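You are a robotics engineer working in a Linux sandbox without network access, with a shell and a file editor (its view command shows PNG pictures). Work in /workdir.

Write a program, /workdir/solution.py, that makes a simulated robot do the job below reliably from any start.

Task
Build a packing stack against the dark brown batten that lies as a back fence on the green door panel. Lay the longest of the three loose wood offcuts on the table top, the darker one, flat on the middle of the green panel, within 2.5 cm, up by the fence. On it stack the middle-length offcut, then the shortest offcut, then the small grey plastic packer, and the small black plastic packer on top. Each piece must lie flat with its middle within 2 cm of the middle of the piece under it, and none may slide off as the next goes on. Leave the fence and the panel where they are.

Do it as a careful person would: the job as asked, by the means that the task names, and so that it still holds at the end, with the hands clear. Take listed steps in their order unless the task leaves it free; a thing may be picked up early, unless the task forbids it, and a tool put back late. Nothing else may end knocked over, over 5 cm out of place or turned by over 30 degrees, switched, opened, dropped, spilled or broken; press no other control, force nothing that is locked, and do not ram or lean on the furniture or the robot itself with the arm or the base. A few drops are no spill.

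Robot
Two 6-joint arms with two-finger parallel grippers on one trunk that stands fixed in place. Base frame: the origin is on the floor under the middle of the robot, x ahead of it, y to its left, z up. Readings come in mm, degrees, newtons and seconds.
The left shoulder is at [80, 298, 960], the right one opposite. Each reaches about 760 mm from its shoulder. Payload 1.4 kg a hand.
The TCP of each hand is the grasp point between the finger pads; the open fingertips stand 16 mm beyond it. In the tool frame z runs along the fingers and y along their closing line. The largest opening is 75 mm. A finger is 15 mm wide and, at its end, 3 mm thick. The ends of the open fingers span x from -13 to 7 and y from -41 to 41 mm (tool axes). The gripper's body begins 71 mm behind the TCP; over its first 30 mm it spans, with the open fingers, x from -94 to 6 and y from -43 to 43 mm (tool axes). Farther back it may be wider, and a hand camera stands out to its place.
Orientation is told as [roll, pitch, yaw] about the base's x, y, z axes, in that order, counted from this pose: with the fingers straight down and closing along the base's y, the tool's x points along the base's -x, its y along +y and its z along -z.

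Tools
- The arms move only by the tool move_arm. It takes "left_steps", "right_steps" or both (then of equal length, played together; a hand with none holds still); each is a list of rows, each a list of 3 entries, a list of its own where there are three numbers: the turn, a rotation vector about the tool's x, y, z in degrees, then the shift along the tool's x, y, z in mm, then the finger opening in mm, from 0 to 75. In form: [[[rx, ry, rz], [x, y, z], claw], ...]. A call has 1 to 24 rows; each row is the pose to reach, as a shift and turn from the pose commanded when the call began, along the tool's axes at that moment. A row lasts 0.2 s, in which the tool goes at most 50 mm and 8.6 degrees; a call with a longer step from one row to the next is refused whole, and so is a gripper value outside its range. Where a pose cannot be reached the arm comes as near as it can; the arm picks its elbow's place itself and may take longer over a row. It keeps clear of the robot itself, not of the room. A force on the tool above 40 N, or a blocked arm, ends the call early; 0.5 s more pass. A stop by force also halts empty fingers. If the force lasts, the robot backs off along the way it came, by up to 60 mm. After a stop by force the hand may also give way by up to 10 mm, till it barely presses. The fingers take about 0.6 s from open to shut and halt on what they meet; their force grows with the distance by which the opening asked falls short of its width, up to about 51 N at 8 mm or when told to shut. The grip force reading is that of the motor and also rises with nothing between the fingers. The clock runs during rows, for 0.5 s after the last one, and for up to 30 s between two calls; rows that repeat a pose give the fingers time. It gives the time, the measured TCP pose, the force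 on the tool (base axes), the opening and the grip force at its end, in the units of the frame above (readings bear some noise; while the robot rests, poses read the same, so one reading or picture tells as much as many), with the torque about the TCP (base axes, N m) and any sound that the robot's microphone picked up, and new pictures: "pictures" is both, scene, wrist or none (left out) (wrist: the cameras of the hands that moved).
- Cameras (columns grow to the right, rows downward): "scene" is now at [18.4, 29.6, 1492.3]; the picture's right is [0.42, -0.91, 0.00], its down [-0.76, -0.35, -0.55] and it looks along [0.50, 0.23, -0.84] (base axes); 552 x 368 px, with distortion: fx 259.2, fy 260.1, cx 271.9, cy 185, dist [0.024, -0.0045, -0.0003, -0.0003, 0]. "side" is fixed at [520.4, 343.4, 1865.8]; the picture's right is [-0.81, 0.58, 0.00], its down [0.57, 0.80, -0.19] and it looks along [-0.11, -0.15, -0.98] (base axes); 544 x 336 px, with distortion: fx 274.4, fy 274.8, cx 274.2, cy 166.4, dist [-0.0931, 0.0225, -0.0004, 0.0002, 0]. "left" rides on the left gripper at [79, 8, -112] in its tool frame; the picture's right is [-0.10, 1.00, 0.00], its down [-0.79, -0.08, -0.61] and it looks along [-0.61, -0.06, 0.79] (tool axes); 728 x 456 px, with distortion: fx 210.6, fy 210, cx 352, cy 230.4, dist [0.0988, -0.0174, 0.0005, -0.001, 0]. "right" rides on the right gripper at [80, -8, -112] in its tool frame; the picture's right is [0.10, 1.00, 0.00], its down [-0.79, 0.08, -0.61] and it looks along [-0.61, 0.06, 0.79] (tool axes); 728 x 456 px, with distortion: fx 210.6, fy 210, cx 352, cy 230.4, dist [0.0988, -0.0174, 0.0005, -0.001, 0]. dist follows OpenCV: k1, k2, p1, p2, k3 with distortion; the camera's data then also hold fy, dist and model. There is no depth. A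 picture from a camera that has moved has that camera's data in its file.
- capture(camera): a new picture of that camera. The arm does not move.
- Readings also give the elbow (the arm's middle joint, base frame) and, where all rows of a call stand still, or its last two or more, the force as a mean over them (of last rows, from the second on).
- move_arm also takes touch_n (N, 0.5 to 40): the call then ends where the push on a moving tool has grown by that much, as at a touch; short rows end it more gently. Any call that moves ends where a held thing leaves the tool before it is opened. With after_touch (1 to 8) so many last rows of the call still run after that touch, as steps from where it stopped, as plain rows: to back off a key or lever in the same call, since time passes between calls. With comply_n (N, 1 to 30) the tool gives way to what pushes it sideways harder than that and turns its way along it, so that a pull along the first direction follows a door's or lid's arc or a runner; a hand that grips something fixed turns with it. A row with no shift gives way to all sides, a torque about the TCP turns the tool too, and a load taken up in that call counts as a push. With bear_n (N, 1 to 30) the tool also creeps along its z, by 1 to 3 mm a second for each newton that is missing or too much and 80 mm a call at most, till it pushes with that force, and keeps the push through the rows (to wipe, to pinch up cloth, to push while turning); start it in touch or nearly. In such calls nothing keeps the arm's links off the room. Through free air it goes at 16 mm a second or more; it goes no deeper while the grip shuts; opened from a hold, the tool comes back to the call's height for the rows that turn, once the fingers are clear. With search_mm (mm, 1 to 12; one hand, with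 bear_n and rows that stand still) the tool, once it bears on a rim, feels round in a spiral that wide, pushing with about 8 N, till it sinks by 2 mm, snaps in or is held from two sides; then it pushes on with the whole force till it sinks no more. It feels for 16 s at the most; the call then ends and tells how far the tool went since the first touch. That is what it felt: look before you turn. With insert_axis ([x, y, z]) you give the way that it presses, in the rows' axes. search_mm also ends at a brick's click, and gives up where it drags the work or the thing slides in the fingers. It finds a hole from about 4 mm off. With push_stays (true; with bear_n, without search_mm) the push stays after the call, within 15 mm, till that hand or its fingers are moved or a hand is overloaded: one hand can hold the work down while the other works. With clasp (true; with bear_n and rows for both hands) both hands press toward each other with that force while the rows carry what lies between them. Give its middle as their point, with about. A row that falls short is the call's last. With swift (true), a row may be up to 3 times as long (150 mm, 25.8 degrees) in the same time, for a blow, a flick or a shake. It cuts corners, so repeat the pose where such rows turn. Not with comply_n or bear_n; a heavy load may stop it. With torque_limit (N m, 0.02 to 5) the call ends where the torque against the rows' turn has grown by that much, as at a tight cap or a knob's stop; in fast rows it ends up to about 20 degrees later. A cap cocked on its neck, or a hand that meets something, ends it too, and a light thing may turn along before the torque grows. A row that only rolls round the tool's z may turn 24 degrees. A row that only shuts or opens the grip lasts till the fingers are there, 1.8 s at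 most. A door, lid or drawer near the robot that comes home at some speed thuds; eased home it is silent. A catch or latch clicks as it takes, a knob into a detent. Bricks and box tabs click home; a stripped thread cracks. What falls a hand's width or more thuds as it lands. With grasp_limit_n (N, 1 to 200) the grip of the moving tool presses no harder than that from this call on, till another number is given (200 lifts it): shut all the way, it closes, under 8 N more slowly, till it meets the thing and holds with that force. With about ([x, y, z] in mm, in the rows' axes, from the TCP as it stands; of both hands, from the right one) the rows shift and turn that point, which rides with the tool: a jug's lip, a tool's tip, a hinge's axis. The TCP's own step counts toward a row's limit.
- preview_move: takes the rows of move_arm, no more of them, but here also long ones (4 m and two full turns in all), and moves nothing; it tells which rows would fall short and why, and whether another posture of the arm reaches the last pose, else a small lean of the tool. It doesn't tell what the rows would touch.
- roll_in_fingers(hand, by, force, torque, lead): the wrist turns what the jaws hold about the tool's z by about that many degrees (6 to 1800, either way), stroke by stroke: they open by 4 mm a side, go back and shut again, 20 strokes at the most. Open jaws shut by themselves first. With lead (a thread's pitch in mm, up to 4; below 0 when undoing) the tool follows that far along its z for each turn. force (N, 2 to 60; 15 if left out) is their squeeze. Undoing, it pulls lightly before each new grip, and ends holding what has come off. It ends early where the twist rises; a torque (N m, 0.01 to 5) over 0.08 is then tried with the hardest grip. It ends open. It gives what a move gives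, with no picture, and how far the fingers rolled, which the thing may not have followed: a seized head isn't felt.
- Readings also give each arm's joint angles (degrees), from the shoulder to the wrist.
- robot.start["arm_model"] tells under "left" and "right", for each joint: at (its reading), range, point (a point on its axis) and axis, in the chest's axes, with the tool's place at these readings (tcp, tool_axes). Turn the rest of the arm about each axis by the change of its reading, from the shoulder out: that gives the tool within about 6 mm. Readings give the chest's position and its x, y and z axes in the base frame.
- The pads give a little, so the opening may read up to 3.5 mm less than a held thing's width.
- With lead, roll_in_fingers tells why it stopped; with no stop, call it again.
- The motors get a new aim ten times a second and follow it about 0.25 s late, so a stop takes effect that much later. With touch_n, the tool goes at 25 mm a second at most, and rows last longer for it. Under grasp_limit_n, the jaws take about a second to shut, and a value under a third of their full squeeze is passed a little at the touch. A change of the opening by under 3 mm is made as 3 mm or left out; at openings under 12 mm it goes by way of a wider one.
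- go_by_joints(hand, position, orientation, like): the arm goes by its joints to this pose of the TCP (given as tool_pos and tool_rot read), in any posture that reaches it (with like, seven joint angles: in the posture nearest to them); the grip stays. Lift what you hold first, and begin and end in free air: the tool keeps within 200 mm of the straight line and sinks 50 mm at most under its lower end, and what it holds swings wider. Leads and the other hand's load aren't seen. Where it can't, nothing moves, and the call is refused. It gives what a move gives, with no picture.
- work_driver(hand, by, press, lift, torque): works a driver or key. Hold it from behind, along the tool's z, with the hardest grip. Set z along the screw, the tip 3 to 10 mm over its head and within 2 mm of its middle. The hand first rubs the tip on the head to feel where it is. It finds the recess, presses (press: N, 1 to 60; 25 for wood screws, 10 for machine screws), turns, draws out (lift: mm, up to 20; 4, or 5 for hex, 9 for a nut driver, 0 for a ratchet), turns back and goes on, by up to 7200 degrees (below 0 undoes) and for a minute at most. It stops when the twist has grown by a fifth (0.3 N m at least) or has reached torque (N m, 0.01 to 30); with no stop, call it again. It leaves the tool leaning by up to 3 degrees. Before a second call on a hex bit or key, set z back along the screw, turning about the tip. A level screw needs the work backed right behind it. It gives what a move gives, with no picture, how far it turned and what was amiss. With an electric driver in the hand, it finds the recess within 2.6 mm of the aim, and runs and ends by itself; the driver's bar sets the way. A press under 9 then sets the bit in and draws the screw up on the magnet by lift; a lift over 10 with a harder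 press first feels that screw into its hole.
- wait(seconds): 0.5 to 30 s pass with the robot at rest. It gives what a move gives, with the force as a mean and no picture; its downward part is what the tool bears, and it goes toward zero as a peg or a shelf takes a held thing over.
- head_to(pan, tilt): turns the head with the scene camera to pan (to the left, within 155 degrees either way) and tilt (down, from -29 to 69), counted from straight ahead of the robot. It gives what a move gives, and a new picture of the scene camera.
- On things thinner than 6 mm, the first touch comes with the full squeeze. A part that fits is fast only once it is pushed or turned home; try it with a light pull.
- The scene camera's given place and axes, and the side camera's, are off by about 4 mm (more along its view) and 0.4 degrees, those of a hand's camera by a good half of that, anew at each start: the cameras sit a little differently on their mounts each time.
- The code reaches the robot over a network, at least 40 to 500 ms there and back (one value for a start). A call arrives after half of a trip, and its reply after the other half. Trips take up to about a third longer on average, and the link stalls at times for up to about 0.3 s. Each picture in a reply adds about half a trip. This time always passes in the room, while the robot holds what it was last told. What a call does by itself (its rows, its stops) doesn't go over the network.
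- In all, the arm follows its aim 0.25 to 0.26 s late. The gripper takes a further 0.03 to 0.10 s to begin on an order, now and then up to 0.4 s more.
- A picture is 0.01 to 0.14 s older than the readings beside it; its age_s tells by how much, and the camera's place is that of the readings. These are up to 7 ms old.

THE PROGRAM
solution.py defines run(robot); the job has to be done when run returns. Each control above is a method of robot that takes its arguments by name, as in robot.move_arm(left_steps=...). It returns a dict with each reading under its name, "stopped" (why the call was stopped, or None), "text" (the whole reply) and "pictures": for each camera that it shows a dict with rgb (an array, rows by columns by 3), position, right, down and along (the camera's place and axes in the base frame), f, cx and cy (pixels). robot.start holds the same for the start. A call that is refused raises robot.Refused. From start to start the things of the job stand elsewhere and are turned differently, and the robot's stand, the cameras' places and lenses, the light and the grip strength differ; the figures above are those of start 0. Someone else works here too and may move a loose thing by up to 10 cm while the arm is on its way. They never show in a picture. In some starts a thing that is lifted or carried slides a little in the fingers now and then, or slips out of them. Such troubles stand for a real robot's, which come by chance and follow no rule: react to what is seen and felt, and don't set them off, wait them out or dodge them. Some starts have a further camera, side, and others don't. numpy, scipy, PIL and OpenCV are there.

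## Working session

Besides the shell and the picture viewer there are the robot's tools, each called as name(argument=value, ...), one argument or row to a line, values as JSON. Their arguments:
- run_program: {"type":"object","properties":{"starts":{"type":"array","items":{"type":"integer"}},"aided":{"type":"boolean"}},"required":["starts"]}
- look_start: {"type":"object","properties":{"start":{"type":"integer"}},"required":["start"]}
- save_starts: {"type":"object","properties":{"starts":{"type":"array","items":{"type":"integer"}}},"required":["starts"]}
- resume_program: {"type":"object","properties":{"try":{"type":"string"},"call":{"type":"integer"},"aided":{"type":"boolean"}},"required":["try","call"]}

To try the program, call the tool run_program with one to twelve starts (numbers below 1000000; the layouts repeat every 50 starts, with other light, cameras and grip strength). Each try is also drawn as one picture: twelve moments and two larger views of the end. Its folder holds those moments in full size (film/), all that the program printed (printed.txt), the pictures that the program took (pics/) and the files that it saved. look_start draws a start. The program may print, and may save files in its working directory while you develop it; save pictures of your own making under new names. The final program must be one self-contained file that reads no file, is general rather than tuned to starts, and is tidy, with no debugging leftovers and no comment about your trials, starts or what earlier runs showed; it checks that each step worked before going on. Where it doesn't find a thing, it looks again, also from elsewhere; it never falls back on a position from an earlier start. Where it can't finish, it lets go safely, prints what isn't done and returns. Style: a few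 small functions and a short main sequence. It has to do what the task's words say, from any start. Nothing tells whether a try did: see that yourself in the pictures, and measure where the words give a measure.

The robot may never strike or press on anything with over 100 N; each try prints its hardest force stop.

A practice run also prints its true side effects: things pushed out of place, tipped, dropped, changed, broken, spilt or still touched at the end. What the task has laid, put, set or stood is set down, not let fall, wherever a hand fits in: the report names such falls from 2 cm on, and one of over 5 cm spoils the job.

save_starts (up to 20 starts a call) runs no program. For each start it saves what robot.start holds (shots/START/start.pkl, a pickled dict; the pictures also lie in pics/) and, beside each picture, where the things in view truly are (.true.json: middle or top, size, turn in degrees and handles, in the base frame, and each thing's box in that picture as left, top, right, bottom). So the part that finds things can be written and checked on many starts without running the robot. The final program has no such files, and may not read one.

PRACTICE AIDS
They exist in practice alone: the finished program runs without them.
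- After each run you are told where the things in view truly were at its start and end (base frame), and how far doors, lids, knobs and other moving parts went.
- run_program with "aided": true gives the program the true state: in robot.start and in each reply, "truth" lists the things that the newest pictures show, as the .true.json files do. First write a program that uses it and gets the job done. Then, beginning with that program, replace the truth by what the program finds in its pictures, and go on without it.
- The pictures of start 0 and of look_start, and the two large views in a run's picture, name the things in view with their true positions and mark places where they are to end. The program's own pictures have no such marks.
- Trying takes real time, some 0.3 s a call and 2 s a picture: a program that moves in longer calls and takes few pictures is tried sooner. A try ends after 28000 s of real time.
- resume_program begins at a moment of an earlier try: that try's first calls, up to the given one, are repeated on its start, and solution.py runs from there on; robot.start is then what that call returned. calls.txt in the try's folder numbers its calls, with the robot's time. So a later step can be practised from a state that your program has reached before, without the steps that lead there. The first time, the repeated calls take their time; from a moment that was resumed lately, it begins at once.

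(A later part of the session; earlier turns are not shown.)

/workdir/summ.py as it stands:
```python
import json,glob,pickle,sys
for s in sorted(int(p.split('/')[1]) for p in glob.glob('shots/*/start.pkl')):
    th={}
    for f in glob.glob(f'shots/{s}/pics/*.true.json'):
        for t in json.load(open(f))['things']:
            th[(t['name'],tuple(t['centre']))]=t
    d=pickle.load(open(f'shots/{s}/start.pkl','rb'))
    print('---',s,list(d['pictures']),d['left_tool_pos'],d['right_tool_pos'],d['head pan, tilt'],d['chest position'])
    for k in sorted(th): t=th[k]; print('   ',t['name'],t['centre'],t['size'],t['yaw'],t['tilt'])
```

```bash
cd /workdir; sed -i "s/t\['size'\],t\['yaw'\],t\['tilt'\]/t.get('size'),t.get('yaw'),t.get('tilt'),{a:b for a,b in t.items() if a not in ('name','centre','size','yaw','tilt','box','foot_top_z')} or ''/" summ.py; python3 summ.py
```

```text
--- 0 ['scene', 'right', 'left', 'side'] [287.4, 268.7, 1006.5] [270.3, -38.7, 975.2] [24.8, 56.8] [0.1, 0.0, 960.2]
    oak offcut [347.0, 446.0, 809.0] [200.0, 42.0, 19.0] -90.0 0 
    old batten [648.0, 223.0, 833.0] [300.0, 42.0, 35.0] -90.0 0 
    packer [542.0, -142.0, 805.0] [74.0, 36.0, 10.0] -90.0 0 
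    packer [652.0, -86.0, 805.0] [74.0, 36.0, 10.0] -90.0 0 
    pine offcut [479.0, -108.0, 809.0] [140.0, 42.0, 19.0] -90.0 0 
    plywood offcut [549.0, 542.0, 809.0] [170.0, 42.0, 19.0] -90.0 0 
    sanding block [450.0, -317.0, 815.0] [102.0, 68.0, 30.0] -160.0 0 
    small door [587.0, 223.0, 808.0] [296.0, 176.0, 16.0] -90.0 0 
--- 1 ['scene', 'right', 'left', 'side'] [269.6, 48.9, 976.1] [337.7, -294.6, 975.6] [-8.0, 55.9] [-0.1, -0.1, 959.9]
    first old screw head [501.0, -18.0, 851.0] None None None {'moves': 'turns', 'axis': [0.0, 0.0, -1.0], 'pivot': [501.0, -18.0, 852.0], 'now': -0.0, 'shut_open': [0.0, 360.0]}
    oak offcut [290.0, 153.0, 809.0] [200.0, 42.0, 19.0] -90.0 0 
    old batten [501.0, -118.0, 833.0] [300.0, 42.0, 35.0] -90.0 0 
    packer [573.0, -410.0, 805.0] [74.0, 36.0, 10.0] -90.0 0 
    packer [587.0, -245.0, 805.0] [74.0, 36.0, 10.0] -90.0 0 
    pine offcut [345.0, -357.0, 809.0] [140.0, 42.0, 19.0] -90.0 0 
    plywood offcut [486.0, 233.0, 809.0] [170.0, 42.0, 19.0] -90.0 0 
    pot of worktop oil [650.0, -50.0, 833.0] [116.0, 113.0, 65.0] -90.0 0 
    sanding block [350.0, -578.0, 815.0] [102.0, 68.0, 30.0] -160.0 0 
    second old screw head [501.0, -218.0, 851.0] None None None {'moves': 'turns', 'axis': [0.0, 0.0, -1.0], 'pivot': [501.0, -218.0, 852.0], 'now': -0.0, 'shut_open': [0.0, 360.0]}
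    small door [440.0, -118.0, 808.0] [296.0, 176.0, 16.0] -90.0 0 
--- 2 ['scene', 'right', 'left', 'side'] [289.5, 416.8, 1001.8] [320.6, -228.5, 975.3] [-14.4, 66.3] [-0.0, -0.1, 960.1]
    first old screw head [273.0, -36.0, 851.0] None None None {'moves': 'turns', 'axis': [0.0, 0.0, -1.0], 'pivot': [273.0, -36.0, 852.0], 'now': -0.0, 'shut_open': [0.0, 360.0]}
    oak offcut [465.0, 282.0, 809.0] [200.0, 42.0, 19.0] -90.0 0 
    old batten [373.0, -32.0, 833.0] [300.0, 42.0, 35.0] 2.0 0 
    packer [405.0, -380.0, 805.0] [74.0, 36.0, 10.0] -90.0 0 
    packer [663.0, -319.0, 805.0] [74.0, 36.0, 10.0] -90.0 0 
    pine offcut [308.0, -324.0, 809.0] [140.0, 42.0, 19.0] -90.0 0 
    plywood offcut [531.0, 255.0, 809.0] [170.0, 42.0, 19.0] -90.0 0 
    pot of worktop oil [650.0, -50.0, 833.0] [116.0, 113.0, 65.0] -90.0 0 
    sanding block [350.0, -562.0, 815.0] [102.0, 68.0, 30.0] -160.0 0 
    second old screw head [473.0, -29.0, 851.0] None None None {'moves': 'turns', 'axis': [0.0, 0.0, -1.0], 'pivot': [473.0, -29.0, 852.0], 'now': -0.0, 'shut_open': [0.0, 360.0]}
    small door [375.0, -93.0, 808.0] [296.0, 176.0, 16.0] 2.0 0 
--- 3 ['scene', 'right', 'left', 'side'] [300.6, 141.7, 975.3] [301.2, -141.6, 975.5] [8.7, 62.3] [0.0, -0.1, 959.9]
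    first old screw head [362.0, 121.0, 851.0] None None None {'moves': 'turns', 'axis': [0.0, 0.0, -1.0], 'pivot': [362.0, 121.0, 852.0], 'now': -0.0, 'shut_open': [0.0, 360.0]}
    oak offcut [395.0, 339.0, 809.0] [200.0, 42.0, 19.0] -90.0 0 
    old batten [462.0, 125.0, 833.0] [300.0, 42.0, 35.0] 2.0 0 
    packer [502.0, -188.0, 805.0] [74.0, 36.0, 10.0] -90.0 0 
    packer [556.0, -296.0, 805.0] [74.0, 36.0, 10.0] -90.0 0 
    pine offcut [428.0, -319.0, 809.0] [140.0, 42.0, 19.0] -90.0 0 
    plywood offcut [463.0, 320.0, 809.0] [170.0, 42.0, 19.0] -90.0 0 
    sanding block [404.0, -460.0, 815.0] [102.0, 68.0, 30.0] -160.0 0 
    small door [464.0, 64.0, 808.0] [296.0, 176.0, 16.0] 2.0 0 
--- 4 ['scene', 'right', 'left', 'side'] [257.0, 90.8, 1008.8] [299.0, -147.3, 1008.4] [0.6, 49.4] [-0.0, 0.2, 960.0]
    first old screw head [438.0, 128.0, 851.0] None None None {'moves': 'turns', 'axis': [0.0, 0.0, -1.0], 'pivot': [438.0, 128.0, 852.0], 'now': -0.0, 'shut_open': [0.0, 360.0]}
    oak offcut [399.0, 320.0, 809.0] [200.0, 42.0, 19.0] -90.0 0 
    old batten [467.0, 32.0, 833.0] [300.0, 42.0, 35.0] -74.0 0 
    packer [446.0, -371.0, 805.0] [74.0, 36.0, 10.0] -90.0 0 
    packer [702.0, -271.0, 805.0] [74.0, 36.0, 10.0] -90.0 0 
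    pine offcut [333.0, -258.0, 809.0] [140.0, 42.0, 19.0] -90.0 0 
    plywood offcut [583.0, 350.0, 809.0] [170.0, 42.0, 19.0] -90.0 0 
    sanding block [400.0, -477.0, 815.0] [102.0, 68.0, 30.0] -160.0 0 
    small door [408.0, 15.0, 808.0] [296.0, 176.0, 16.0] -74.0 0 
--- 5 ['scene', 'right', 'left', 'side'] [269.7, 45.2, 1008.9] [299.5, -253.4, 1008.1] [-16.2, 52.6] [-0.1, -0.0, 960.1]
    oak offcut [365.0, 178.0, 809.0] [200.0, 42.0, 19.0] -90.0 0 
    old batten [426.0, -157.0, 833.0] [300.0, 42.0, 35.0] -161.0 0 
    packer [543.0, -347.0, 805.0] [74.0, 36.0, 10.0] -90.0 0 
    packer [646.0, -260.0, 805.0] [74.0, 36.0, 10.0] -90.0 0 
    pine offcut [436.0, -382.0, 809.0] [140.0, 42.0, 19.0] -90.0 0 
    plywood offcut [567.0, 214.0, 809.0] [170.0, 42.0, 19.0] -90.0 0 
    sanding block [400.0, -539.0, 815.0] [102.0, 68.0, 30.0] -160.0 0 
    second old screw head [331.0, -189.0, 851.0] None None None {'moves': 'turns', 'axis': [0.0, 0.0, -1.0], 'pivot': [331.0, -189.0, 852.0], 'now': 0.0, 'shut_open': [0.0, 360.0]}
    small door [406.0, -99.0, 808.0] [296.0, 176.0, 16.0] -161.0 0 
--- 6 ['scene', 'right', 'left', 'side'] [262.2, 470.1, 974.8] [297.4, -151.5, 975.6] [5.0, 60.8] [-0.0, -0.0, 959.9]
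    first old screw head [489.0, -97.0, 851.0] None None None {'moves': 'turns', 'axis': [0.0, 0.0, -1.0], 'pivot': [489.0, -97.0, 852.0], 'now': -0.0, 'shut_open': [0.0, 360.0]}
    oak offcut [481.0, 364.0, 809.0] [200.0, 42.0, 19.0] -90.0 0 
    old batten [487.0, 3.0, 833.0] [300.0, 42.0, 35.0] 91.0 0 
    packer [619.0, -211.0, 805.0] [74.0, 36.0, 10.0] -90.0 0 
    packer [723.0, -294.0, 805.0] [74.0, 36.0, 10.0] -90.0 0 
    pine offcut [354.0, -143.0, 809.0] [140.0, 42.0, 19.0] -90.0 0 
    plywood offcut [592.0, 334.0, 809.0] [170.0, 42.0, 19.0] -90.0 0 
    sanding block [450.0, -443.0, 815.0] [102.0, 68.0, 30.0] -160.0 0 
    small door [548.0, 4.0, 808.0] [296.0, 176.0, 16.0] 91.0 0 
--- 7 ['scene', 'right', 'left', 'side'] [272.5, 26.3, 1009.4] [314.3, -236.9, 1008.2] [-9.2, 56.9] [0.0, 0.0, 959.9]
    first old screw head [336.0, -132.0, 851.0] None None None {'moves': 'turns', 'axis': [0.0, 0.0, -1.0], 'pivot': [336.0, -132.0, 852.0], 'now': 0.0, 'shut_open': [0.0, 360.0]}
    oak offcut [375.0, 252.0, 809.0] [200.0, 42.0, 19.0] -90.0 0 
    old batten [386.0, -46.0, 833.0] [300.0, 42.0, 35.0] 60.0 0 
    packer [404.0, -346.0, 805.0] [74.0, 36.0, 10.0] -90.0 0 
    packer [612.0, -472.0, 805.0] [74.0, 36.0, 10.0] -90.0 0 
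    pine offcut [344.0, -406.0, 809.0] [140.0, 42.0, 19.0] -90.0 0 
    plywood offcut [561.0, 214.0, 809.0] [170.0, 42.0, 19.0] -90.0 0 
    sanding block [400.0, -542.0, 815.0] [102.0, 68.0, 30.0] -160.0 0 
    second old screw head [436.0, 41.0, 851.0] None None None {'moves': 'turns', 'axis': [0.0, 0.0, -1.0], 'pivot': [436.0, 41.0, 852.0], 'now': 0.0, 'shut_open': [0.0, 360.0]}
    small door [439.0, -76.0, 808.0] [296.0, 176.0, 16.0] 60.0 0 
--- 8 ['scene', 'right', 'left', 'side'] [267.3, 58.4, 975.5] [320.2, -229.1, 1003.0] [5.0, 60.5] [0.2, 0.2, 960.0]
    first old screw head [318.0, -143.0, 851.0] None None None {'moves': 'turns', 'axis': [0.0, 0.0, -1.0], 'pivot': [318.0, -143.0, 852.0], 'now': -0.0, 'shut_open': [0.0, 360.0]}
    oak offcut [344.0, 304.0, 809.0] [200.0, 42.0, 19.0] -90.0 0 
    old batten [336.0, -44.0, 833.0] [300.0, 42.0, 35.0] 80.0 0 
    packer [511.0, -457.0, 805.0] [74.0, 36.0, 10.0] -90.0 0 
    packer [719.0, -402.0, 805.0] [74.0, 36.0, 10.0] -90.0 0 
    pine offcut [296.0, -298.0, 809.0] [140.0, 42.0, 19.0] -90.0 0 
    plywood offcut [438.0, 211.0, 809.0] [170.0, 42.0, 19.0] -90.0 0 
    sanding block [400.0, -553.0, 815.0] [102.0, 68.0, 30.0] -160.0 0 
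    second old screw head [354.0, 54.0, 851.0] None None None {'moves': 'turns', 'axis': [0.0, 0.0, -1.0], 'pivot': [354.0, 54.0, 852.0], 'now': -0.0, 'shut_open': [0.0, 360.0]}
    small door [396.0, -55.0, 808.0] [296.0, 176.0, 16.0] 80.0 0 
--- 9 ['scene', 'right', 'left', 'side'] [252.0, 101.6, 1008.9] [261.2, -75.5, 1008.7] [13.0, 65.7] [0.1, 0.0, 960.0]
    oak offcut [395.0, 402.0, 809.0] [200.0, 42.0, 19.0] -90.0 0 
    old batten [506.0, 29.0, 833.0] [300.0, 42.0, 35.0] -106.0 0 
    packer [537.0, -353.0, 805.0] [74.0, 36.0, 10.0] -90.0 0 
    packer [554.0, -178.0, 805.0] [74.0, 36.0, 10.0] -90.0 0 
    pine offcut [405.0, -230.0, 809.0] [140.0, 42.0, 19.0] -90.0 0 
    plywood offcut [520.0, 418.0, 809.0] [170.0, 42.0, 19.0] -90.0 0 
    sanding block [400.0, -422.0, 815.0] [102.0, 68.0, 30.0] -160.0 0 
    small door [447.0, 46.0, 808.0] [296.0, 176.0, 16.0] -106.0 0 
--- 10 ['scene', 'right', 'left', 'side'] [263.3, 71.7, 1009.0] [288.3, -169.6, 1009.0] [-6.0, 65.4] [0.0, 0.0, 960.1]
    first old screw head [483.0, 86.0, 851.0] None None None {'moves': 'turns', 'axis': [0.0, 0.0, -1.0], 'pivot': [483.0, 86.0, 852.0], 'now': 0.0, 'shut_open': [0.0, 360.0]}
    oak offcut [419.0, 310.0, 809.0] [200.0, 42.0, 19.0] -90.0 0 
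    old batten [456.0, -10.0, 833.0] [300.0, 42.0, 35.0] -106.0 0 
    packer [477.0, -216.0, 805.0] [74.0, 36.0, 10.0] -90.0 0 
    packer [542.0, -328.0, 805.0] [74.0, 36.0, 10.0] -90.0 0 
    pine offcut [381.0, -269.0, 809.0] [140.0, 42.0, 19.0] -90.0 0 
    plywood offcut [474.0, 304.0, 809.0] [170.0, 42.0, 19.0] -90.0 0 
    sanding block [400.0, -429.0, 815.0] [102.0, 68.0, 30.0] -160.0 0 
    second old screw head [429.0, -107.0, 851.0] None None None {'moves': 'turns', 'axis': [0.0, 0.0, -1.0], 'pivot': [429.0, -107.0, 852.0], 'now': 0.0, 'shut_open': [0.0, 360.0]}
    small door [397.0, 6.0, 808.0] [296.0, 176.0, 16.0] -106.0 0 
--- 11 ['scene', 'right', 'left', 'side'] [259.6, 82.0, 1008.6] [305.8, -131.0, 975.4] [1.9, 56.4] [0.1, -0.1, 960.1]
    first old screw head [483.0, 100.0, 851.0] None None None {'moves': 'turns', 'axis': [0.0, 0.0, -1.0], 'pivot': [483.0, 100.0, 852.0], 'now': 0.0, 'shut_open': [0.0, 360.0]}
    oak offcut [274.0, 290.0, 809.0] [200.0, 42.0, 19.0] -90.0 0 
    old batten [485.0, 0.0, 833.0] [300.0, 42.0, 35.0] -89.0 0 
    packer [471.0, -295.0, 805.0] [74.0, 36.0, 10.0] -90.0 0 
    packer [652.0, -181.0, 805.0] [74.0, 36.0, 10.0] -90.0 0 
    pine offcut [361.0, -276.0, 809.0] [140.0, 42.0, 19.0] -90.0 0 
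    plywood offcut [429.0, 390.0, 809.0] [170.0, 42.0, 19.0] -90.0 0 
    pot of worktop oil [650.0, -50.0, 833.0] [116.0, 113.0, 65.0] -90.0 0 
    sanding block [350.0, -475.0, 815.0] [102.0, 68.0, 30.0] -160.0 0 
    second old screw head [487.0, -100.0, 851.0] None None None {'moves': 'turns', 'axis': [0.0, 0.0, -1.0], 'pivot': [487.0, -100.0, 852.0], 'now': 0.0, 'shut_open': [0.0, 360.0]}
    small door [424.0, -1.0, 808.0] [296.0, 176.0, 16.0] -89.0 0 
--- 12 ['scene', 'right', 'left', 'side'] [257.1, 95.1, 1008.3] [274.9, -189.0, 1033.9] [6.0, 61.4] [0.1, 0.1, 959.9]
    oak offcut [337.0, 358.0, 809.0] [200.0, 42.0, 19.0] -90.0 0 
    old batten [438.0, -88.0, 833.0] [300.0, 42.0, 35.0] -162.0 0 
    packer [459.0, -297.0, 805.0] [74.0, 36.0, 10.0] -90.0 0 
    packer [543.0, -435.0, 805.0] [74.0, 36.0, 10.0] -90.0 0 
    pine offcut [368.0, -308.0, 809.0] [140.0, 42.0, 19.0] -90.0 0 
    plywood offcut [542.0, 318.0, 809.0] [170.0, 42.0, 19.0] -90.0 0 
    sanding block [343.0, -510.0, 815.0] [102.0, 68.0, 30.0] -160.0 0 
    second old screw head [343.0, -119.0, 851.0] None None None {'moves': 'turns', 'axis': [0.0, 0.0, -1.0], 'pivot': [343.0, -119.0, 852.0], 'now': 0.0, 'shut_open': [0.0, 360.0]}
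    small door [420.0, -30.0, 808.0] [296.0, 176.0, 16.0] -162.0 0 
--- 13 ['scene', 'right', 'left', 'side'] [326.1, 222.9, 975.7] [264.1, -70.1, 975.4] [20.9, 67.5] [-0.1, 0.0, 960.1]
    first old screw head [262.0, 140.0, 851.0] None None None {'moves': 'turns', 'axis': [0.0, 0.0, -1.0], 'pivot': [262.0, 140.0, 852.0], 'now': -0.0, 'shut_open': [0.0, 360.0]}
    oak offcut [257.0, 443.0, 809.0] [200.0, 42.0, 19.0] -90.0 0 
    old batten [362.0, 148.0, 833.0] [300.0, 42.0, 35.0] 5.0 0 
    packer [348.0, -245.0, 805.0] [74.0, 36.0, 10.0] -90.0 0 
    packer [599.0, -261.0, 805.0] [74.0, 36.0, 10.0] -90.0 0 
    paint pot [630.0, 170.0, 833.0] [116.0, 113.0, 65.0] -90.0 0 
    pine offcut [252.0, -97.0, 809.0] [140.0, 42.0, 19.0] -90.0 0 
    plywood offcut [453.0, 374.0, 809.0] [170.0, 42.0, 19.0] -90.0 0 
    pot of worktop oil [600.0, -50.0, 833.0] [116.0, 113.0, 65.0] -90.0 0 
    sanding block [300.0, -424.0, 815.0] [102.0, 68.0, 30.0] -160.0 0 
    second old screw head [462.0, 156.0, 851.0] None None None {'moves': 'turns', 'axis': [0.0, 0.0, -1.0], 'pivot': [462.0, 156.0, 852.0], 'now': -0.0, 'shut_open': [0.0, 360.0]}
    small door [367.0, 87.0, 808.0] [296.0, 176.0, 16.0] 5.0 0 
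--- 14 ['scene', 'right', 'left', 'side'] [262.1, 73.3, 1007.8] [299.2, -255.8, 1008.0] [-11.5, 58.0] [0.1, 0.0, 960.0]
    first old screw head [284.0, -18.0, 851.0] None None None {'moves': 'turns', 'axis': [0.0, 0.0, -1.0], 'pivot': [284.0, -18.0, 852.0], 'now': -0.0, 'shut_open': [0.0, 360.0]}
    oak offcut [286.0, 215.0, 809.0] [200.0, 42.0, 19.0] -90.0 0 
    old batten [380.0, -47.0, 833.0] [300.0, 42.0, 35.0] -17.0 0 
    packer [444.0, -396.0, 805.0] [74.0, 36.0, 10.0] -90.0 0 
    packer [605.0, -241.0, 805.0] [74.0, 36.0, 10.0] -90.0 0 
    pine offcut [324.0, -355.0, 809.0] [140.0, 42.0, 19.0] -90.0 0 
    plywood offcut [382.0, 284.0, 809.0] [170.0, 42.0, 19.0] -90.0 0 
    pot of worktop oil [650.0, -50.0, 833.0] [116.0, 113.0, 65.0] -90.0 0 
    sanding block [307.0, -510.0, 815.0] [102.0, 68.0, 30.0] -160.0 0 
    small door [362.0, -105.0, 808.0] [296.0, 176.0, 16.0] -17.0 0 
--- 15 ['scene', 'right', 'left', 'side'] [315.0, 237.2, 1030.2] [268.9, -38.0, 975.9] [20.5, 59.2] [0.0, -0.0, 960.0]
    oak offcut [331.0, 421.0, 809.0] [200.0, 42.0, 19.0] -90.0 0 
    old batten [399.0, -42.0, 833.0] [300.0, 42.0, 35.0] -174.0 0 
    packer [475.0, -189.0, 805.0] [74.0, 36.0, 10.0] -90.0 0 
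    packer [545.0, -209.0, 805.0] [74.0, 36.0, 10.0] -90.0 0 
    paint pot [680.0, 220.0, 833.0] [116.0, 113.0, 65.0] -90.0 0 
    pine offcut [275.0, -217.0, 809.0] [140.0, 42.0, 19.0] -90.0 0 
    plywood offcut [483.0, 418.0, 809.0] [170.0, 42.0, 19.0] -90.0 0 
    pot of worktop oil [650.0, 0.0, 833.0] [116.0, 113.0, 65.0] -90.0 0 
    sanding block [350.0, -362.0, 815.0] [102.0, 68.0, 30.0] -160.0 0 
    second old screw head [299.0, -52.0, 851.0] None None None {'moves': 'turns', 'axis': [0.0, 0.0, -1.0], 'pivot': [299.0, -52.0, 852.0], 'now': -0.0, 'shut_open': [0.0, 360.0]}
    small door [393.0, 19.0, 808.0] [296.0, 176.0, 16.0] -174.0 0 
--- 16 ['scene', 'right', 'left', 'side'] [323.3, 229.0, 974.9] [267.7, -46.7, 998.1] [14.8, 52.6] [0.1, 0.2, 960.1]
    oak offcut [408.0, 434.0, 809.0] [200.0, 42.0, 19.0] -90.0 0 
    old batten [499.0, 21.0, 833.0] [300.0, 42.0, 35.0] -171.0 0 
    packer [587.0, -304.0, 805.0] [74.0, 36.0, 10.0] -90.0 0 
< truncated lines 178-195 >
...screw head [360.0, -187.0, 851.0] None None None {'moves': 'turns', 'axis': [0.0, 0.0, -1.0], 'pivot': [360.0, -187.0, 852.0], 'now': 0.0, 'shut_open': [0.0, 360.0]}
    oak offcut [446.0, 276.0, 809.0] [200.0, 42.0, 19.0] -90.0 0 
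    old batten [364.0, -87.0, 833.0] [300.0, 42.0, 35.0] 88.0 0 
    packer [518.0, -374.0, 805.0] [74.0, 36.0, 10.0] -90.0 0 
    packer [726.0, -326.0, 805.0] [74.0, 36.0, 10.0] -90.0 0 
    pine offcut [407.0, -343.0, 809.0] [140.0, 42.0, 19.0] -90.0 0 
    plywood offcut [552.0, 237.0, 809.0] [170.0, 42.0, 19.0] -90.0 0 
    pot of worktop oil [700.0, -50.0, 833.0] [116.0, 113.0, 65.0] -90.0 0 
    sanding block [400.0, -540.0, 815.0] [102.0, 68.0, 30.0] -160.0 0 
    second old screw head [368.0, 13.0, 851.0] None None None {'moves': 'turns', 'axis': [0.0, 0.0, -1.0], 'pivot': [368.0, 13.0, 852.0], 'now': 0.0, 'shut_open': [0.0, 360.0]}
    small door [425.0, -89.0, 808.0] [296.0, 176.0, 16.0] 88.0 0 
--- 19 ['scene', 'right', 'left', 'side'] [279.0, 437.7, 972.6] [337.1, -204.6, 975.5] [-12.4, 48.8] [0.1, -0.1, 960.0]
    back door lever [-11.0, 586.0, 1021.0] None None None {'handles': [[-42.0, 508.0, 1022.0]], 'moves': 'turns', 'axis': [0.0, -1.0, 0.0], 'pivot': [28.0, 566.0, 1020.0], 'now': -0.0, 'shut_open': [0.0, 40.0]}
    oak offcut [554.0, 216.0, 809.0] [200.0, 42.0, 19.0] -90.0 0 
    old batten [629.0, 33.0, 833.0] [300.0, 42.0, 35.0] 13.0 0 
    packer [703.0, -367.0, 805.0] [74.0, 36.0, 10.0] -90.0 0 
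    packer [778.0, -312.0, 805.0] [74.0, 36.0, 10.0] -90.0 0 
    pine offcut [515.0, -300.0, 809.0] [140.0, 42.0, 19.0] -90.0 0 
    plywood offcut [700.0, 335.0, 809.0] [170.0, 42.0, 19.0] -90.0 0 
    sanding block [600.0, -508.0, 815.0] [102.0, 68.0, 30.0] -160.0 0 
    small door [643.0, -26.0, 808.0] [296.0, 176.0, 16.0] 13.0 0 
--- 20 ['scene', 'right', 'left', 'side'] [278.6, 440.0, 1004.9] [299.3, -154.8, 1011.4] [-3.0, 56.0] [0.2, -0.2, 960.1]
    first old screw head [449.0, -164.0, 851.0] None None None {'moves': 'turns', 'axis': [0.0, 0.0, -1.0], 'pivot': [449.0, -164.0, 852.0], 'now': 0.0, 'shut_open': [0.0, 360.0]}
    oak offcut [455.0, 305.0, 809.0] [200.0, 42.0, 19.0] -90.0 0 
    old batten [415.0, -69.0, 833.0] [300.0, 42.0, 35.0] 109.0 0 
    packer [686.0, -257.0, 805.0] [74.0, 36.0, 10.0] -90.0 0 
    packer [780.0, -256.0, 805.0] [74.0, 36.0, 10.0] -90.0 0 
    pine offcut [364.0, -331.0, 809.0] [140.0, 42.0, 19.0] -90.0 0 
    plywood offcut [530.0, 236.0, 809.0] [170.0, 42.0, 19.0] -90.0 0 
    second old screw head [382.0, 25.0, 851.0] None None None {'moves': 'turns', 'axis': [0.0, 0.0, -1.0], 'pivot': [382.0, 25.0, 852.0], 'now': 0.0, 'shut_open': [0.0, 360.0]}
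    small door [473.0, -49.0, 808.0] [296.0, 176.0, 16.0] 109.0 0 
--- 21 ['scene', 'right', 'left', 'side'] [289.0, 168.2, 1008.4] [266.0, -54.5, 1008.9] [15.2, 58.2] [0.0, 0.3, 960.1]
    oak offcut [413.0, 475.0, 809.0] [200.0, 42.0, 19.0] -90.0 0 
    old batten [478.0, 91.0, 833.0] [300.0, 42.0, 35.0] -139.0 0 
    packer [525.0, -180.0, 805.0] [74.0, 36.0, 10.0] -90.0 0 
    packer [622.0, -225.0, 805.0] [74.0, 36.0, 10.0] -90.0 0 
    pine offcut [410.0, -147.0, 809.0] [140.0, 42.0, 19.0] -90.0 0 
    plywood offcut [516.0, 511.0, 809.0] [170.0, 42.0, 19.0] -90.0 0 
    sanding block [400.0, -324.0, 815.0] [102.0, 68.0, 30.0] -160.0 0 
    small door [438.0, 137.0, 808.0] [296.0, 176.0, 16.0] -139.0 0 
--- 22 ['scene', 'right', 'left', 'side'] [286.5, 426.9, 972.1] [293.8, -158.3, 975.1] [-0.9, 53.4] [0.1, -0.1, 960.0]
    first old screw head [408.0, -9.0, 851.0] None None None {'moves': 'turns', 'axis': [0.0, 0.0, -1.0], 'pivot': [408.0, -9.0, 852.0], 'now': -0.0, 'shut_open': [0.0, 360.0]}
    oak offcut [417.0, 283.0, 809.0] [200.0, 42.0, 19.0] -90.0 0 
    old batten [507.0, 6.0, 833.0] [300.0, 42.0, 35.0] 9.0 0 
    packer [487.0, -317.0, 805.0] [74.0, 36.0, 10.0] -90.0 0 
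    packer [764.0, -301.0, 805.0] [74.0, 36.0, 10.0] -90.0 0 
    pine offcut [413.0, -333.0, 809.0] [140.0, 42.0, 19.0] -90.0 0 
    plywood offcut [626.0, 184.0, 809.0] [170.0, 42.0, 19.0] -90.0 0 
    sanding block [450.0, -531.0, 815.0] [102.0, 68.0, 30.0] -160.0 0 
    small door [516.0, -54.0, 808.0] [296.0, 176.0, 16.0] 9.0 0 
--- 23 ['scene', 'right', 'left', 'side'] [271.8, 14.5, 1009.5] [291.6, -264.7, 1008.1] [-20.8, 64.8] [0.0, -0.1, 959.8]
    first old screw head [404.0, -16.0, 851.0] None None None {'moves': 'turns', 'axis': [0.0, 0.0, -1.0], 'pivot': [404.0, -16.0, 852.0], 'now': -0.0, 'shut_open': [0.0, 360.0]}
    oak offcut [345.0, 168.0, 809.0] [200.0, 42.0, 19.0] -90.0 0 
    old batten [480.0, -80.0, 833.0] [300.0, 42.0, 35.0] -40.0 0 
    packer [506.0, -476.0, 805.0] [74.0, 36.0, 10.0] -90.0 0 
    packer [548.0, -359.0, 805.0] [74.0, 36.0, 10.0] -90.0 0 
    pine offcut [298.0, -374.0, 809.0] [140.0, 42.0, 19.0] -90.0 0 
    plywood offcut [560.0, 172.0, 809.0] [170.0, 42.0, 19.0] -90.0 0 
    sanding block [400.0, -574.0, 815.0] [102.0, 68.0, 30.0] -160.0 0 
    small door [441.0, -127.0, 808.0] [296.0, 176.0, 16.0] -40.0 0 
--- 24 ['scene', 'right', 'left', 'side'] [292.7, 160.0, 975.4] [319.1, -96.2, 975.8] [18.5, 67.4] [0.1, -0.1, 960.1]
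    first old screw head [494.0, -3.0, 851.0] None None None {'moves': 'turns', 'axis': [0.0, 0.0, -1.0], 'pivot': [494.0, -3.0, 852.0], 'now': -0.0, 'shut_open': [0.0, 360.0]}
    oak offcut [295.0, 301.0, 809.0] [200.0, 42.0, 19.0] -90.0 0 
    old batten [394.0, 0.0, 833.0] [300.0, 42.0, 35.0] 178.0 0 
    packer [483.0, -184.0, 805.0] [74.0, 36.0, 10.0] -90.0 0 
    packer [642.0, -171.0, 805.0] [74.0, 36.0, 10.0] -90.0 0 
    paint pot [680.0, 220.0, 833.0] [116.0, 113.0, 65.0] -90.0 0 
    pine offcut [256.0, -118.0, 809.0] [140.0, 42.0, 19.0] -90.0 0 
    plywood offcut [486.0, 320.0, 809.0] [170.0, 42.0, 19.0] -90.0 0 
    pot of worktop oil [650.0, 0.0, 833.0] [116.0, 113.0, 65.0] -90.0 0 
    sanding block [350.0, -411.0, 815.0] [102.0, 68.0, 30.0] -160.0 0 
    second old screw head [294.0, 3.0, 851.0] None None None {'moves': 'turns', 'axis': [0.0, 0.0, -1.0], 'pivot': [294.0, 3.0, 852.0], 'now': -0.0, 'shut_open': [0.0, 360.0]}
    small door [396.0, 61.0, 808.0] [296.0, 176.0, 16.0] 178.0 0 
--- 25 ['scene', 'right', 'left', 'side'] [337.8, 316.5, 975.4] [271.4, -34.3, 975.6] [15.1, 48.0] [0.0, 0.1, 959.9]
    oak offcut [405.0, 493.0, 809.0] [200.0, 42.0, 19.0] -90.0 0 
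    old batten [551.0, 145.0, 833.0] [300.0, 42.0, 35.0] -90.0 0 
    packer [431.0, -91.0, 805.0] [74.0, 36.0, 10.0] -90.0 0 
    packer [575.0, -212.0, 805.0] [74.0, 36.0, 10.0] -90.0 0 
    paint pot [730.0, 170.0, 833.0] [116.0, 113.0, 65.0] -90.0 0 
    pine offcut [363.0, -3.0, 809.0] [140.0, 42.0, 19.0] -90.0 0 
    plywood offcut [586.0, 458.0, 809.0] [170.0, 42.0, 19.0] -90.0 0 
    sanding block [400.0, -315.0, 815.0] [102.0, 68.0, 30.0] -160.0 0 
    small door [490.0, 145.0, 808.0] [296.0, 176.0, 16.0] -90.0 0 
--- 26 ['scene', 'right', 'left', 'side'] [321.5, 96.2, 975.3] [338.4, -202.6, 975.8] [-6.5, 60.9] [0.1, -0.2, 960.0]
    first old screw head [363.0, -35.0, 851.0] None None None {'moves': 'turns', 'axis': [0.0, 0.0, -1.0], 'pivot': [363.0, -35.0, 852.0], 'now': -0.0, 'shut_open': [0.0, 360.0]}
    oak offcut [458.0, 238.0, 809.0] [200.0, 42.0, 19.0] -90.0 0 
    old batten [463.0, -32.0, 833.0] [300.0, 42.0, 35.0] 2.0 0 
    packer [560.0, -304.0, 805.0] [74.0, 36.0, 10.0] -90.0 0 
    packer [634.0, -262.0, 805.0] [74.0, 36.0, 10.0] -90.0 0 
    pine offcut [385.0, -310.0, 809.0] [140.0, 42.0, 19.0] -90.0 0 
    plywood offcut [643.0, 269.0, 809.0] [170.0, 42.0, 19.0] -90.0 0 
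    sanding block [419.0, -510.0, 815.0] [102.0, 68.0, 30.0] -160.0 0 
    small door [465.0, -93.0, 808.0] [296.0, 176.0, 16.0] 2.0 0 
--- 27 ['scene', 'right', 'left', 'side'] [257.3, 93.8, 1008.3] [278.6, -183.5, 1008.2] [10.8, 68.8] [-0.0, 0.0, 960.1]
    first old screw head [248.0, -2.0, 851.0] None None None {'moves': 'turns', 'axis': [0.0, 0.0, -1.0], 'pivot': [248.0, -2.0, 852.0], 'now': 0.0, 'shut_open': [0.0, 360.0]}
    oak offcut [365.0, 317.0, 809.0] [200.0, 42.0, 19.0] -90.0 0 
    old batten [339.0, 39.0, 833.0] [300.0, 42.0, 35.0] 24.0 0 
    packer [476.0, -304.0, 805.0] [74.0, 36.0, 10.0] -90.0 0 
    packer [594.0, -298.0, 805.0] [74.0, 36.0, 10.0] -90.0 0 
    pine offcut [273.0, -256.0, 809.0] [140.0, 42.0, 19.0] -90.0 0 
    plywood offcut [499.0, 259.0, 809.0] [170.0, 42.0, 19.0] -90.0 0 
    pot of worktop oil [650.0, -50.0, 833.0] [116.0, 113.0, 65.0] -90.0 0 
    sanding block [313.0, -510.0, 815.0] [102.0, 68.0, 30.0] -160.0 0 
    small door [364.0, -17.0, 808.0] [296.0, 176.0, 16.0] 24.0 0 
--- 28 ['scene', 'right', 'left', 'side'] [312.1, 115.5, 976.2] [322.3, -227.9, 975.5] [-5.8, 68.8] [0.1, 0.1, 960.1]
    first old screw head [320.0, 37.0, 851.0] None None None {'moves': 'turns', 'axis': [0.0, 0.0, -1.0], 'pivot': [320.0, 37.0, 852.0], 'now': -0.0, 'shut_open': [0.0, 360.0]}
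    oak offcut [331.0, 357.0, 809.0] [200.0, 42.0, 19.0] -90.0 0 
    old batten [420.0, 29.0, 833.0] [300.0, 42.0, 35.0] -5.0 0 
    packer [404.0, -206.0, 805.0] [74.0, 36.0, 10.0] -90.0 0 
    packer [501.0, -369.0, 805.0] [74.0, 36.0, 10.0] -90.0 0 
    paint pot [680.0, 220.0, 833.0] [116.0, 113.0, 65.0] -90.0 0 
    pine offcut [334.0, -304.0, 809.0] [140.0, 42.0, 19.0] -90.0 0 
    plywood offcut [429.0, 258.0, 809.0] [170.0, 42.0, 19.0] -90.0 0 
    pot of worktop oil [650.0, 0.0, 833.0] [116.0, 113.0, 65.0] -90.0 0 
    sanding block [296.0, -460.0, 815.0] [102.0, 68.0, 30.0] -160.0 0 
    small door [415.0, -32.0, 808.0] [296.0, 176.0, 16.0] -5.0 0 
--- 29 ['scene', 'right', 'left', 'side'] [256.1, 471.1, 974.3] [304.5, -136.0, 975.9] [14.1, 58.7] [-0.0, -0.1, 960.0]
    oak offcut [560.0, 425.0, 809.0] [200.0, 42.0, 19.0] -90.0 0 
    old batten [452.0, -25.0, 833.0] [300.0, 42.0, 35.0] -172.0 0 
    packer [575.0, -137.0, 805.0] [74.0, 36.0, 10.0] -90.0 0 
    packer [711.0, -285.0, 805.0] [74.0, 36.0, 10.0] -90.0 0 
    pine offcut [486.0, -221.0, 809.0] [140.0, 42.0, 19.0] -90.0 0 
    plywood offcut [667.0, 317.0, 809.0] [170.0, 42.0, 19.0] -90.0 0 
    sanding block [450.0, -379.0, 815.0] [102.0, 68.0, 30.0] -160.0 0 
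    second old screw head [353.0, -38.0, 851.0] None None None {'moves': 'turns', 'axis': [0.0, 0.0, -1.0], 'pivot': [353.0, -38.0, 852.0], 'now': 0.0, 'shut_open': [0.0, 360.0]}
    small door [444.0, 36.0, 808.0] [296.0, 176.0, 16.0] -172.0 0 
--- 30 ['scene', 'right', 'left', 'side'] [318.7, 230.5, 1012.7] [262.9, -73.2, 975.4] [18.3, 65.5] [-0.1, -0.2, 959.9]
    first old screw head [457.0, -39.0, 851.0] None None None {'moves': 'turns', 'axis': [0.0, 0.0, -1.0], 'pivot': [457.0, -39.0, 852.0], 'now': -0.0, 'shut_open': [0.0, 360.0]}
    oak offcut [422.0, 439.0, 809.0] [200.0, 42.0, 19.0] -90.0 0 
    old batten [449.0, 61.0, 833.0] [300.0, 42.0, 35.0] 95.0 0 
    packer [478.0, -170.0, 805.0] [74.0, 36.0, 10.0] -90.0 0 
    packer [563.0, -257.0, 805.0] [74.0, 36.0, 10.0] -90.0 0 
    pine offcut [351.0, -46.0, 809.0] [140.0, 42.0, 19.0] -90.0 0 
    plywood offcut [549.0, 395.0, 809.0] [170.0, 42.0, 19.0] -90.0 0 
    sanding block [400.0, -350.0, 815.0] [102.0, 68.0, 30.0] -160.0 0 
    second old screw head [441.0, 161.0, 851.0] None None None {'moves': 'turns', 'axis': [0.0, 0.0, -1.0], 'pivot': [441.0, 161.0, 852.0], 'now': -0.0, 'shut_open': [0.0, 360.0]}
    small door [510.0, 66.0, 808.0] [296.0, 176.0, 16.0] 95.0 0 
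--- 31 ['scene', 'right', 'left', 'side'] [270.2, 449.8, 1004.3] [308.2, -127.4, 1008.3] [-7.6, 65.0] [-0.0, 0.1, 960.0]
    first old screw head [351.0, 124.0, 851.0] None None None {'moves': 'turns', 'axis': [0.0, 0.0, -1.0], 'pivot': [351.0, 124.0, 852.0], 'now': -0.0, 'shut_open': [0.0, 360.0]}
    oak offcut [452.0, 386.0, 809.0] [200.0, 42.0, 19.0] -90.0 0 
    old batten [439.0, 75.0, 833.0] [300.0, 42.0, 35.0] -29.0 0 
    packer [492.0, -363.0, 805.0] [74.0, 36.0, 10.0] -90.0 0 
    packer [577.0, -342.0, 805.0] [74.0, 36.0, 10.0] -90.0 0 
    pine offcut [300.0, -217.0, 809.0] [140.0, 42.0, 19.0] -90.0 0 
    plywood offcut [586.0, 358.0, 809.0] [170.0, 42.0, 19.0] -90.0 0 
    pot of worktop oil [700.0, -50.0, 833.0] [116.0, 113.0, 65.0] -90.0 0 
    sanding block [400.0, -465.0, 815.0] [102.0, 68.0, 30.0] -160.0 0 
    small door [409.0, 22.0, 808.0] [296.0, 176.0, 16.0] -29.0 0 
--- 32 ['scene', 'right', 'left', 'side'] [306.7, 127.2, 975.8] [307.8, -139.4, 978.9] [18.4, 50.4] [0.0, -0.0, 960.1]
    first old screw head [393.0, 62.0, 851.0] None None None {'moves': 'turns', 'axis': [0.0, 0.0, -1.0], 'pivot': [393.0, 62.0, 852.0], 'now': 0.0, 'shut_open': [0.0, 360.0]}
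    oak offcut [371.0, 397.0, 809.0] [200.0, 42.0, 19.0] -90.0 0 
    old batten [490.0, 38.0, 833.0] [300.0, 42.0, 35.0] -14.0 0 
    packer [348.0, -233.0, 805.0] [74.0, 36.0, 10.0] -90.0 0 
    packer [626.0, -232.0, 805.0] [74.0, 36.0, 10.0] -90.0 0 
    pine offcut [404.0, -261.0, 809.0] [140.0, 42.0, 19.0] -90.0 0 
    plywood offcut [466.0, 305.0, 809.0] [170.0, 42.0, 19.0] -90.0 0 
    sanding block [392.0, -460.0, 815.0] [102.0, 68.0, 30.0] -160.0 0 
    small door [475.0, -21.0, 808.0] [296.0, 176.0, 16.0] -14.0 0 
--- 33 ['scene', 'right', 'left', 'side'] [232.3, 493.6, 1003.2] [268.4, -45.0, 976.1] [-1.0, 63.8] [0.0, 0.2, 959.9]
    oak offcut [510.0, 401.0, 809.0] [200.0, 42.0, 19.0] -90.0 0 
    old batten [467.0, 73.0, 833.0] [300.0, 42.0, 35.0] 177.0 0 
    packer [538.0, -168.0, 805.0] [74.0, 36.0, 10.0] -90.0 0 
    packer [606.0, -69.0, 805.0] [74.0, 36.0, 10.0] -90.0 0 
    pine offcut [438.0, -138.0, 809.0] [140.0, 42.0, 19.0] -90.0 0 
    plywood offcut [586.0, 370.0, 809.0] [170.0, 42.0, 19.0] -90.0 0 
    sanding block [400.0, -355.0, 815.0] [102.0, 68.0, 30.0] -160.0 0 
    second old screw head [367.0, 77.0, 851.0] None None None {'moves': 'turns', 'axis': [0.0, 0.0, -1.0], 'pivot': [367.0, 77.0, 852.0], 'now': 0.0, 'shut_open': [0.0, 360.0]}
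    small door [470.0, 134.0, 808.0] [296.0, 176.0, 16.0] 177.0 0 
--- 34 ['scene', 'right', 'left', 'side'] [309.6, 127.8, 1008.7] [258.6, -88.0, 1008.4] [2.1, 60.3] [0.0, -0.1, 960.1]
    first old screw head [330.0, 139.0, 851.0] None None None {'moves': 'turns', 'axis': [0.0, 0.0, -1.0], 'pivot': [330.0, 139.0, 852.0], 'now': 0.0, 'shut_open': [0.0, 360.0]}
    oak offcut [396.0, 415.0, 809.0] [200.0, 42.0, 19.0] -90.0 0 
    old batten [423.0, 101.0, 833.0] [300.0, 42.0, 35.0] -22.0 0 
    packer [399.0, -267.0, 805.0] [74.0, 36.0, 10.0] -90.0 0 
    packer [577.0, -317.0, 805.0] [74.0, 36.0, 10.0] -90.0 0 
    paint pot [680.0, 170.0, 833.0] [116.0, 113.0, 65.0] -90.0 0 
    pine offcut [307.0, -177.0, 809.0] [140.0, 42.0, 19.0] -90.0 0 
    plywood offcut [563.0, 295.0, 809.0] [170.0, 42.0, 19.0] -90.0 0 
    pot of worktop oil [650.0, -50.0, 833.0] [116.0, 113.0, 65.0] -90.0 0 
    sanding block [350.0, -449.0, 815.0] [102.0, 68.0, 30.0] -160.0 0 
    small door [400.0, 45.0, 808.0] [296.0, 176.0, 16.0] -22.0 0 
```

```bash
cd /workdir; mkdir -p v; cat > mont.py <<'E'
import sys,cv2,numpy as np
def mont(files,out,cols=2,scale=1.0,labels=None):
    ims=[cv2.imread(f) if isinstance(f,str) else f for f in files]
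    ims=[cv2.resize(i,None,fx=scale,fy=scale,interpolation=cv2.INTER_CUBIC if scale>1 else cv2.INTER_AREA) for i in ims]
    h=max(i.shape[0] for i in ims);w=max(i.shape[1] for i in ims)
    rows=(len(ims)+cols-1)//cols
    M=np.zeros((rows*h,cols*w,3),np.uint8)
    for k,i in enumerate(ims):
        if labels: cv2.putText(i,str(labels[k]),(4,16),0,0.5,(0,255,255),1)
        M[k//cols*h:k//cols*h+i.shape[0],k%cols*w:k%cols*w+i.shape[1]]=i
    cv2.imwrite(out,M)
if __name__=='__main__':
    mont(sys.argv[4:],sys.argv[1],int(sys.argv[2]),float(sys.argv[3]))
E
python3 mont.py v/a.png 3 1 shots/{1,2,3,4,5,6,7,8,9}/pics/000_scene.png; python3 mont.py v/b.png 3 1 shots/{1,2,3,4,5,6,7,8,9}/pics/000_side.png
```

```text
(no output)
```

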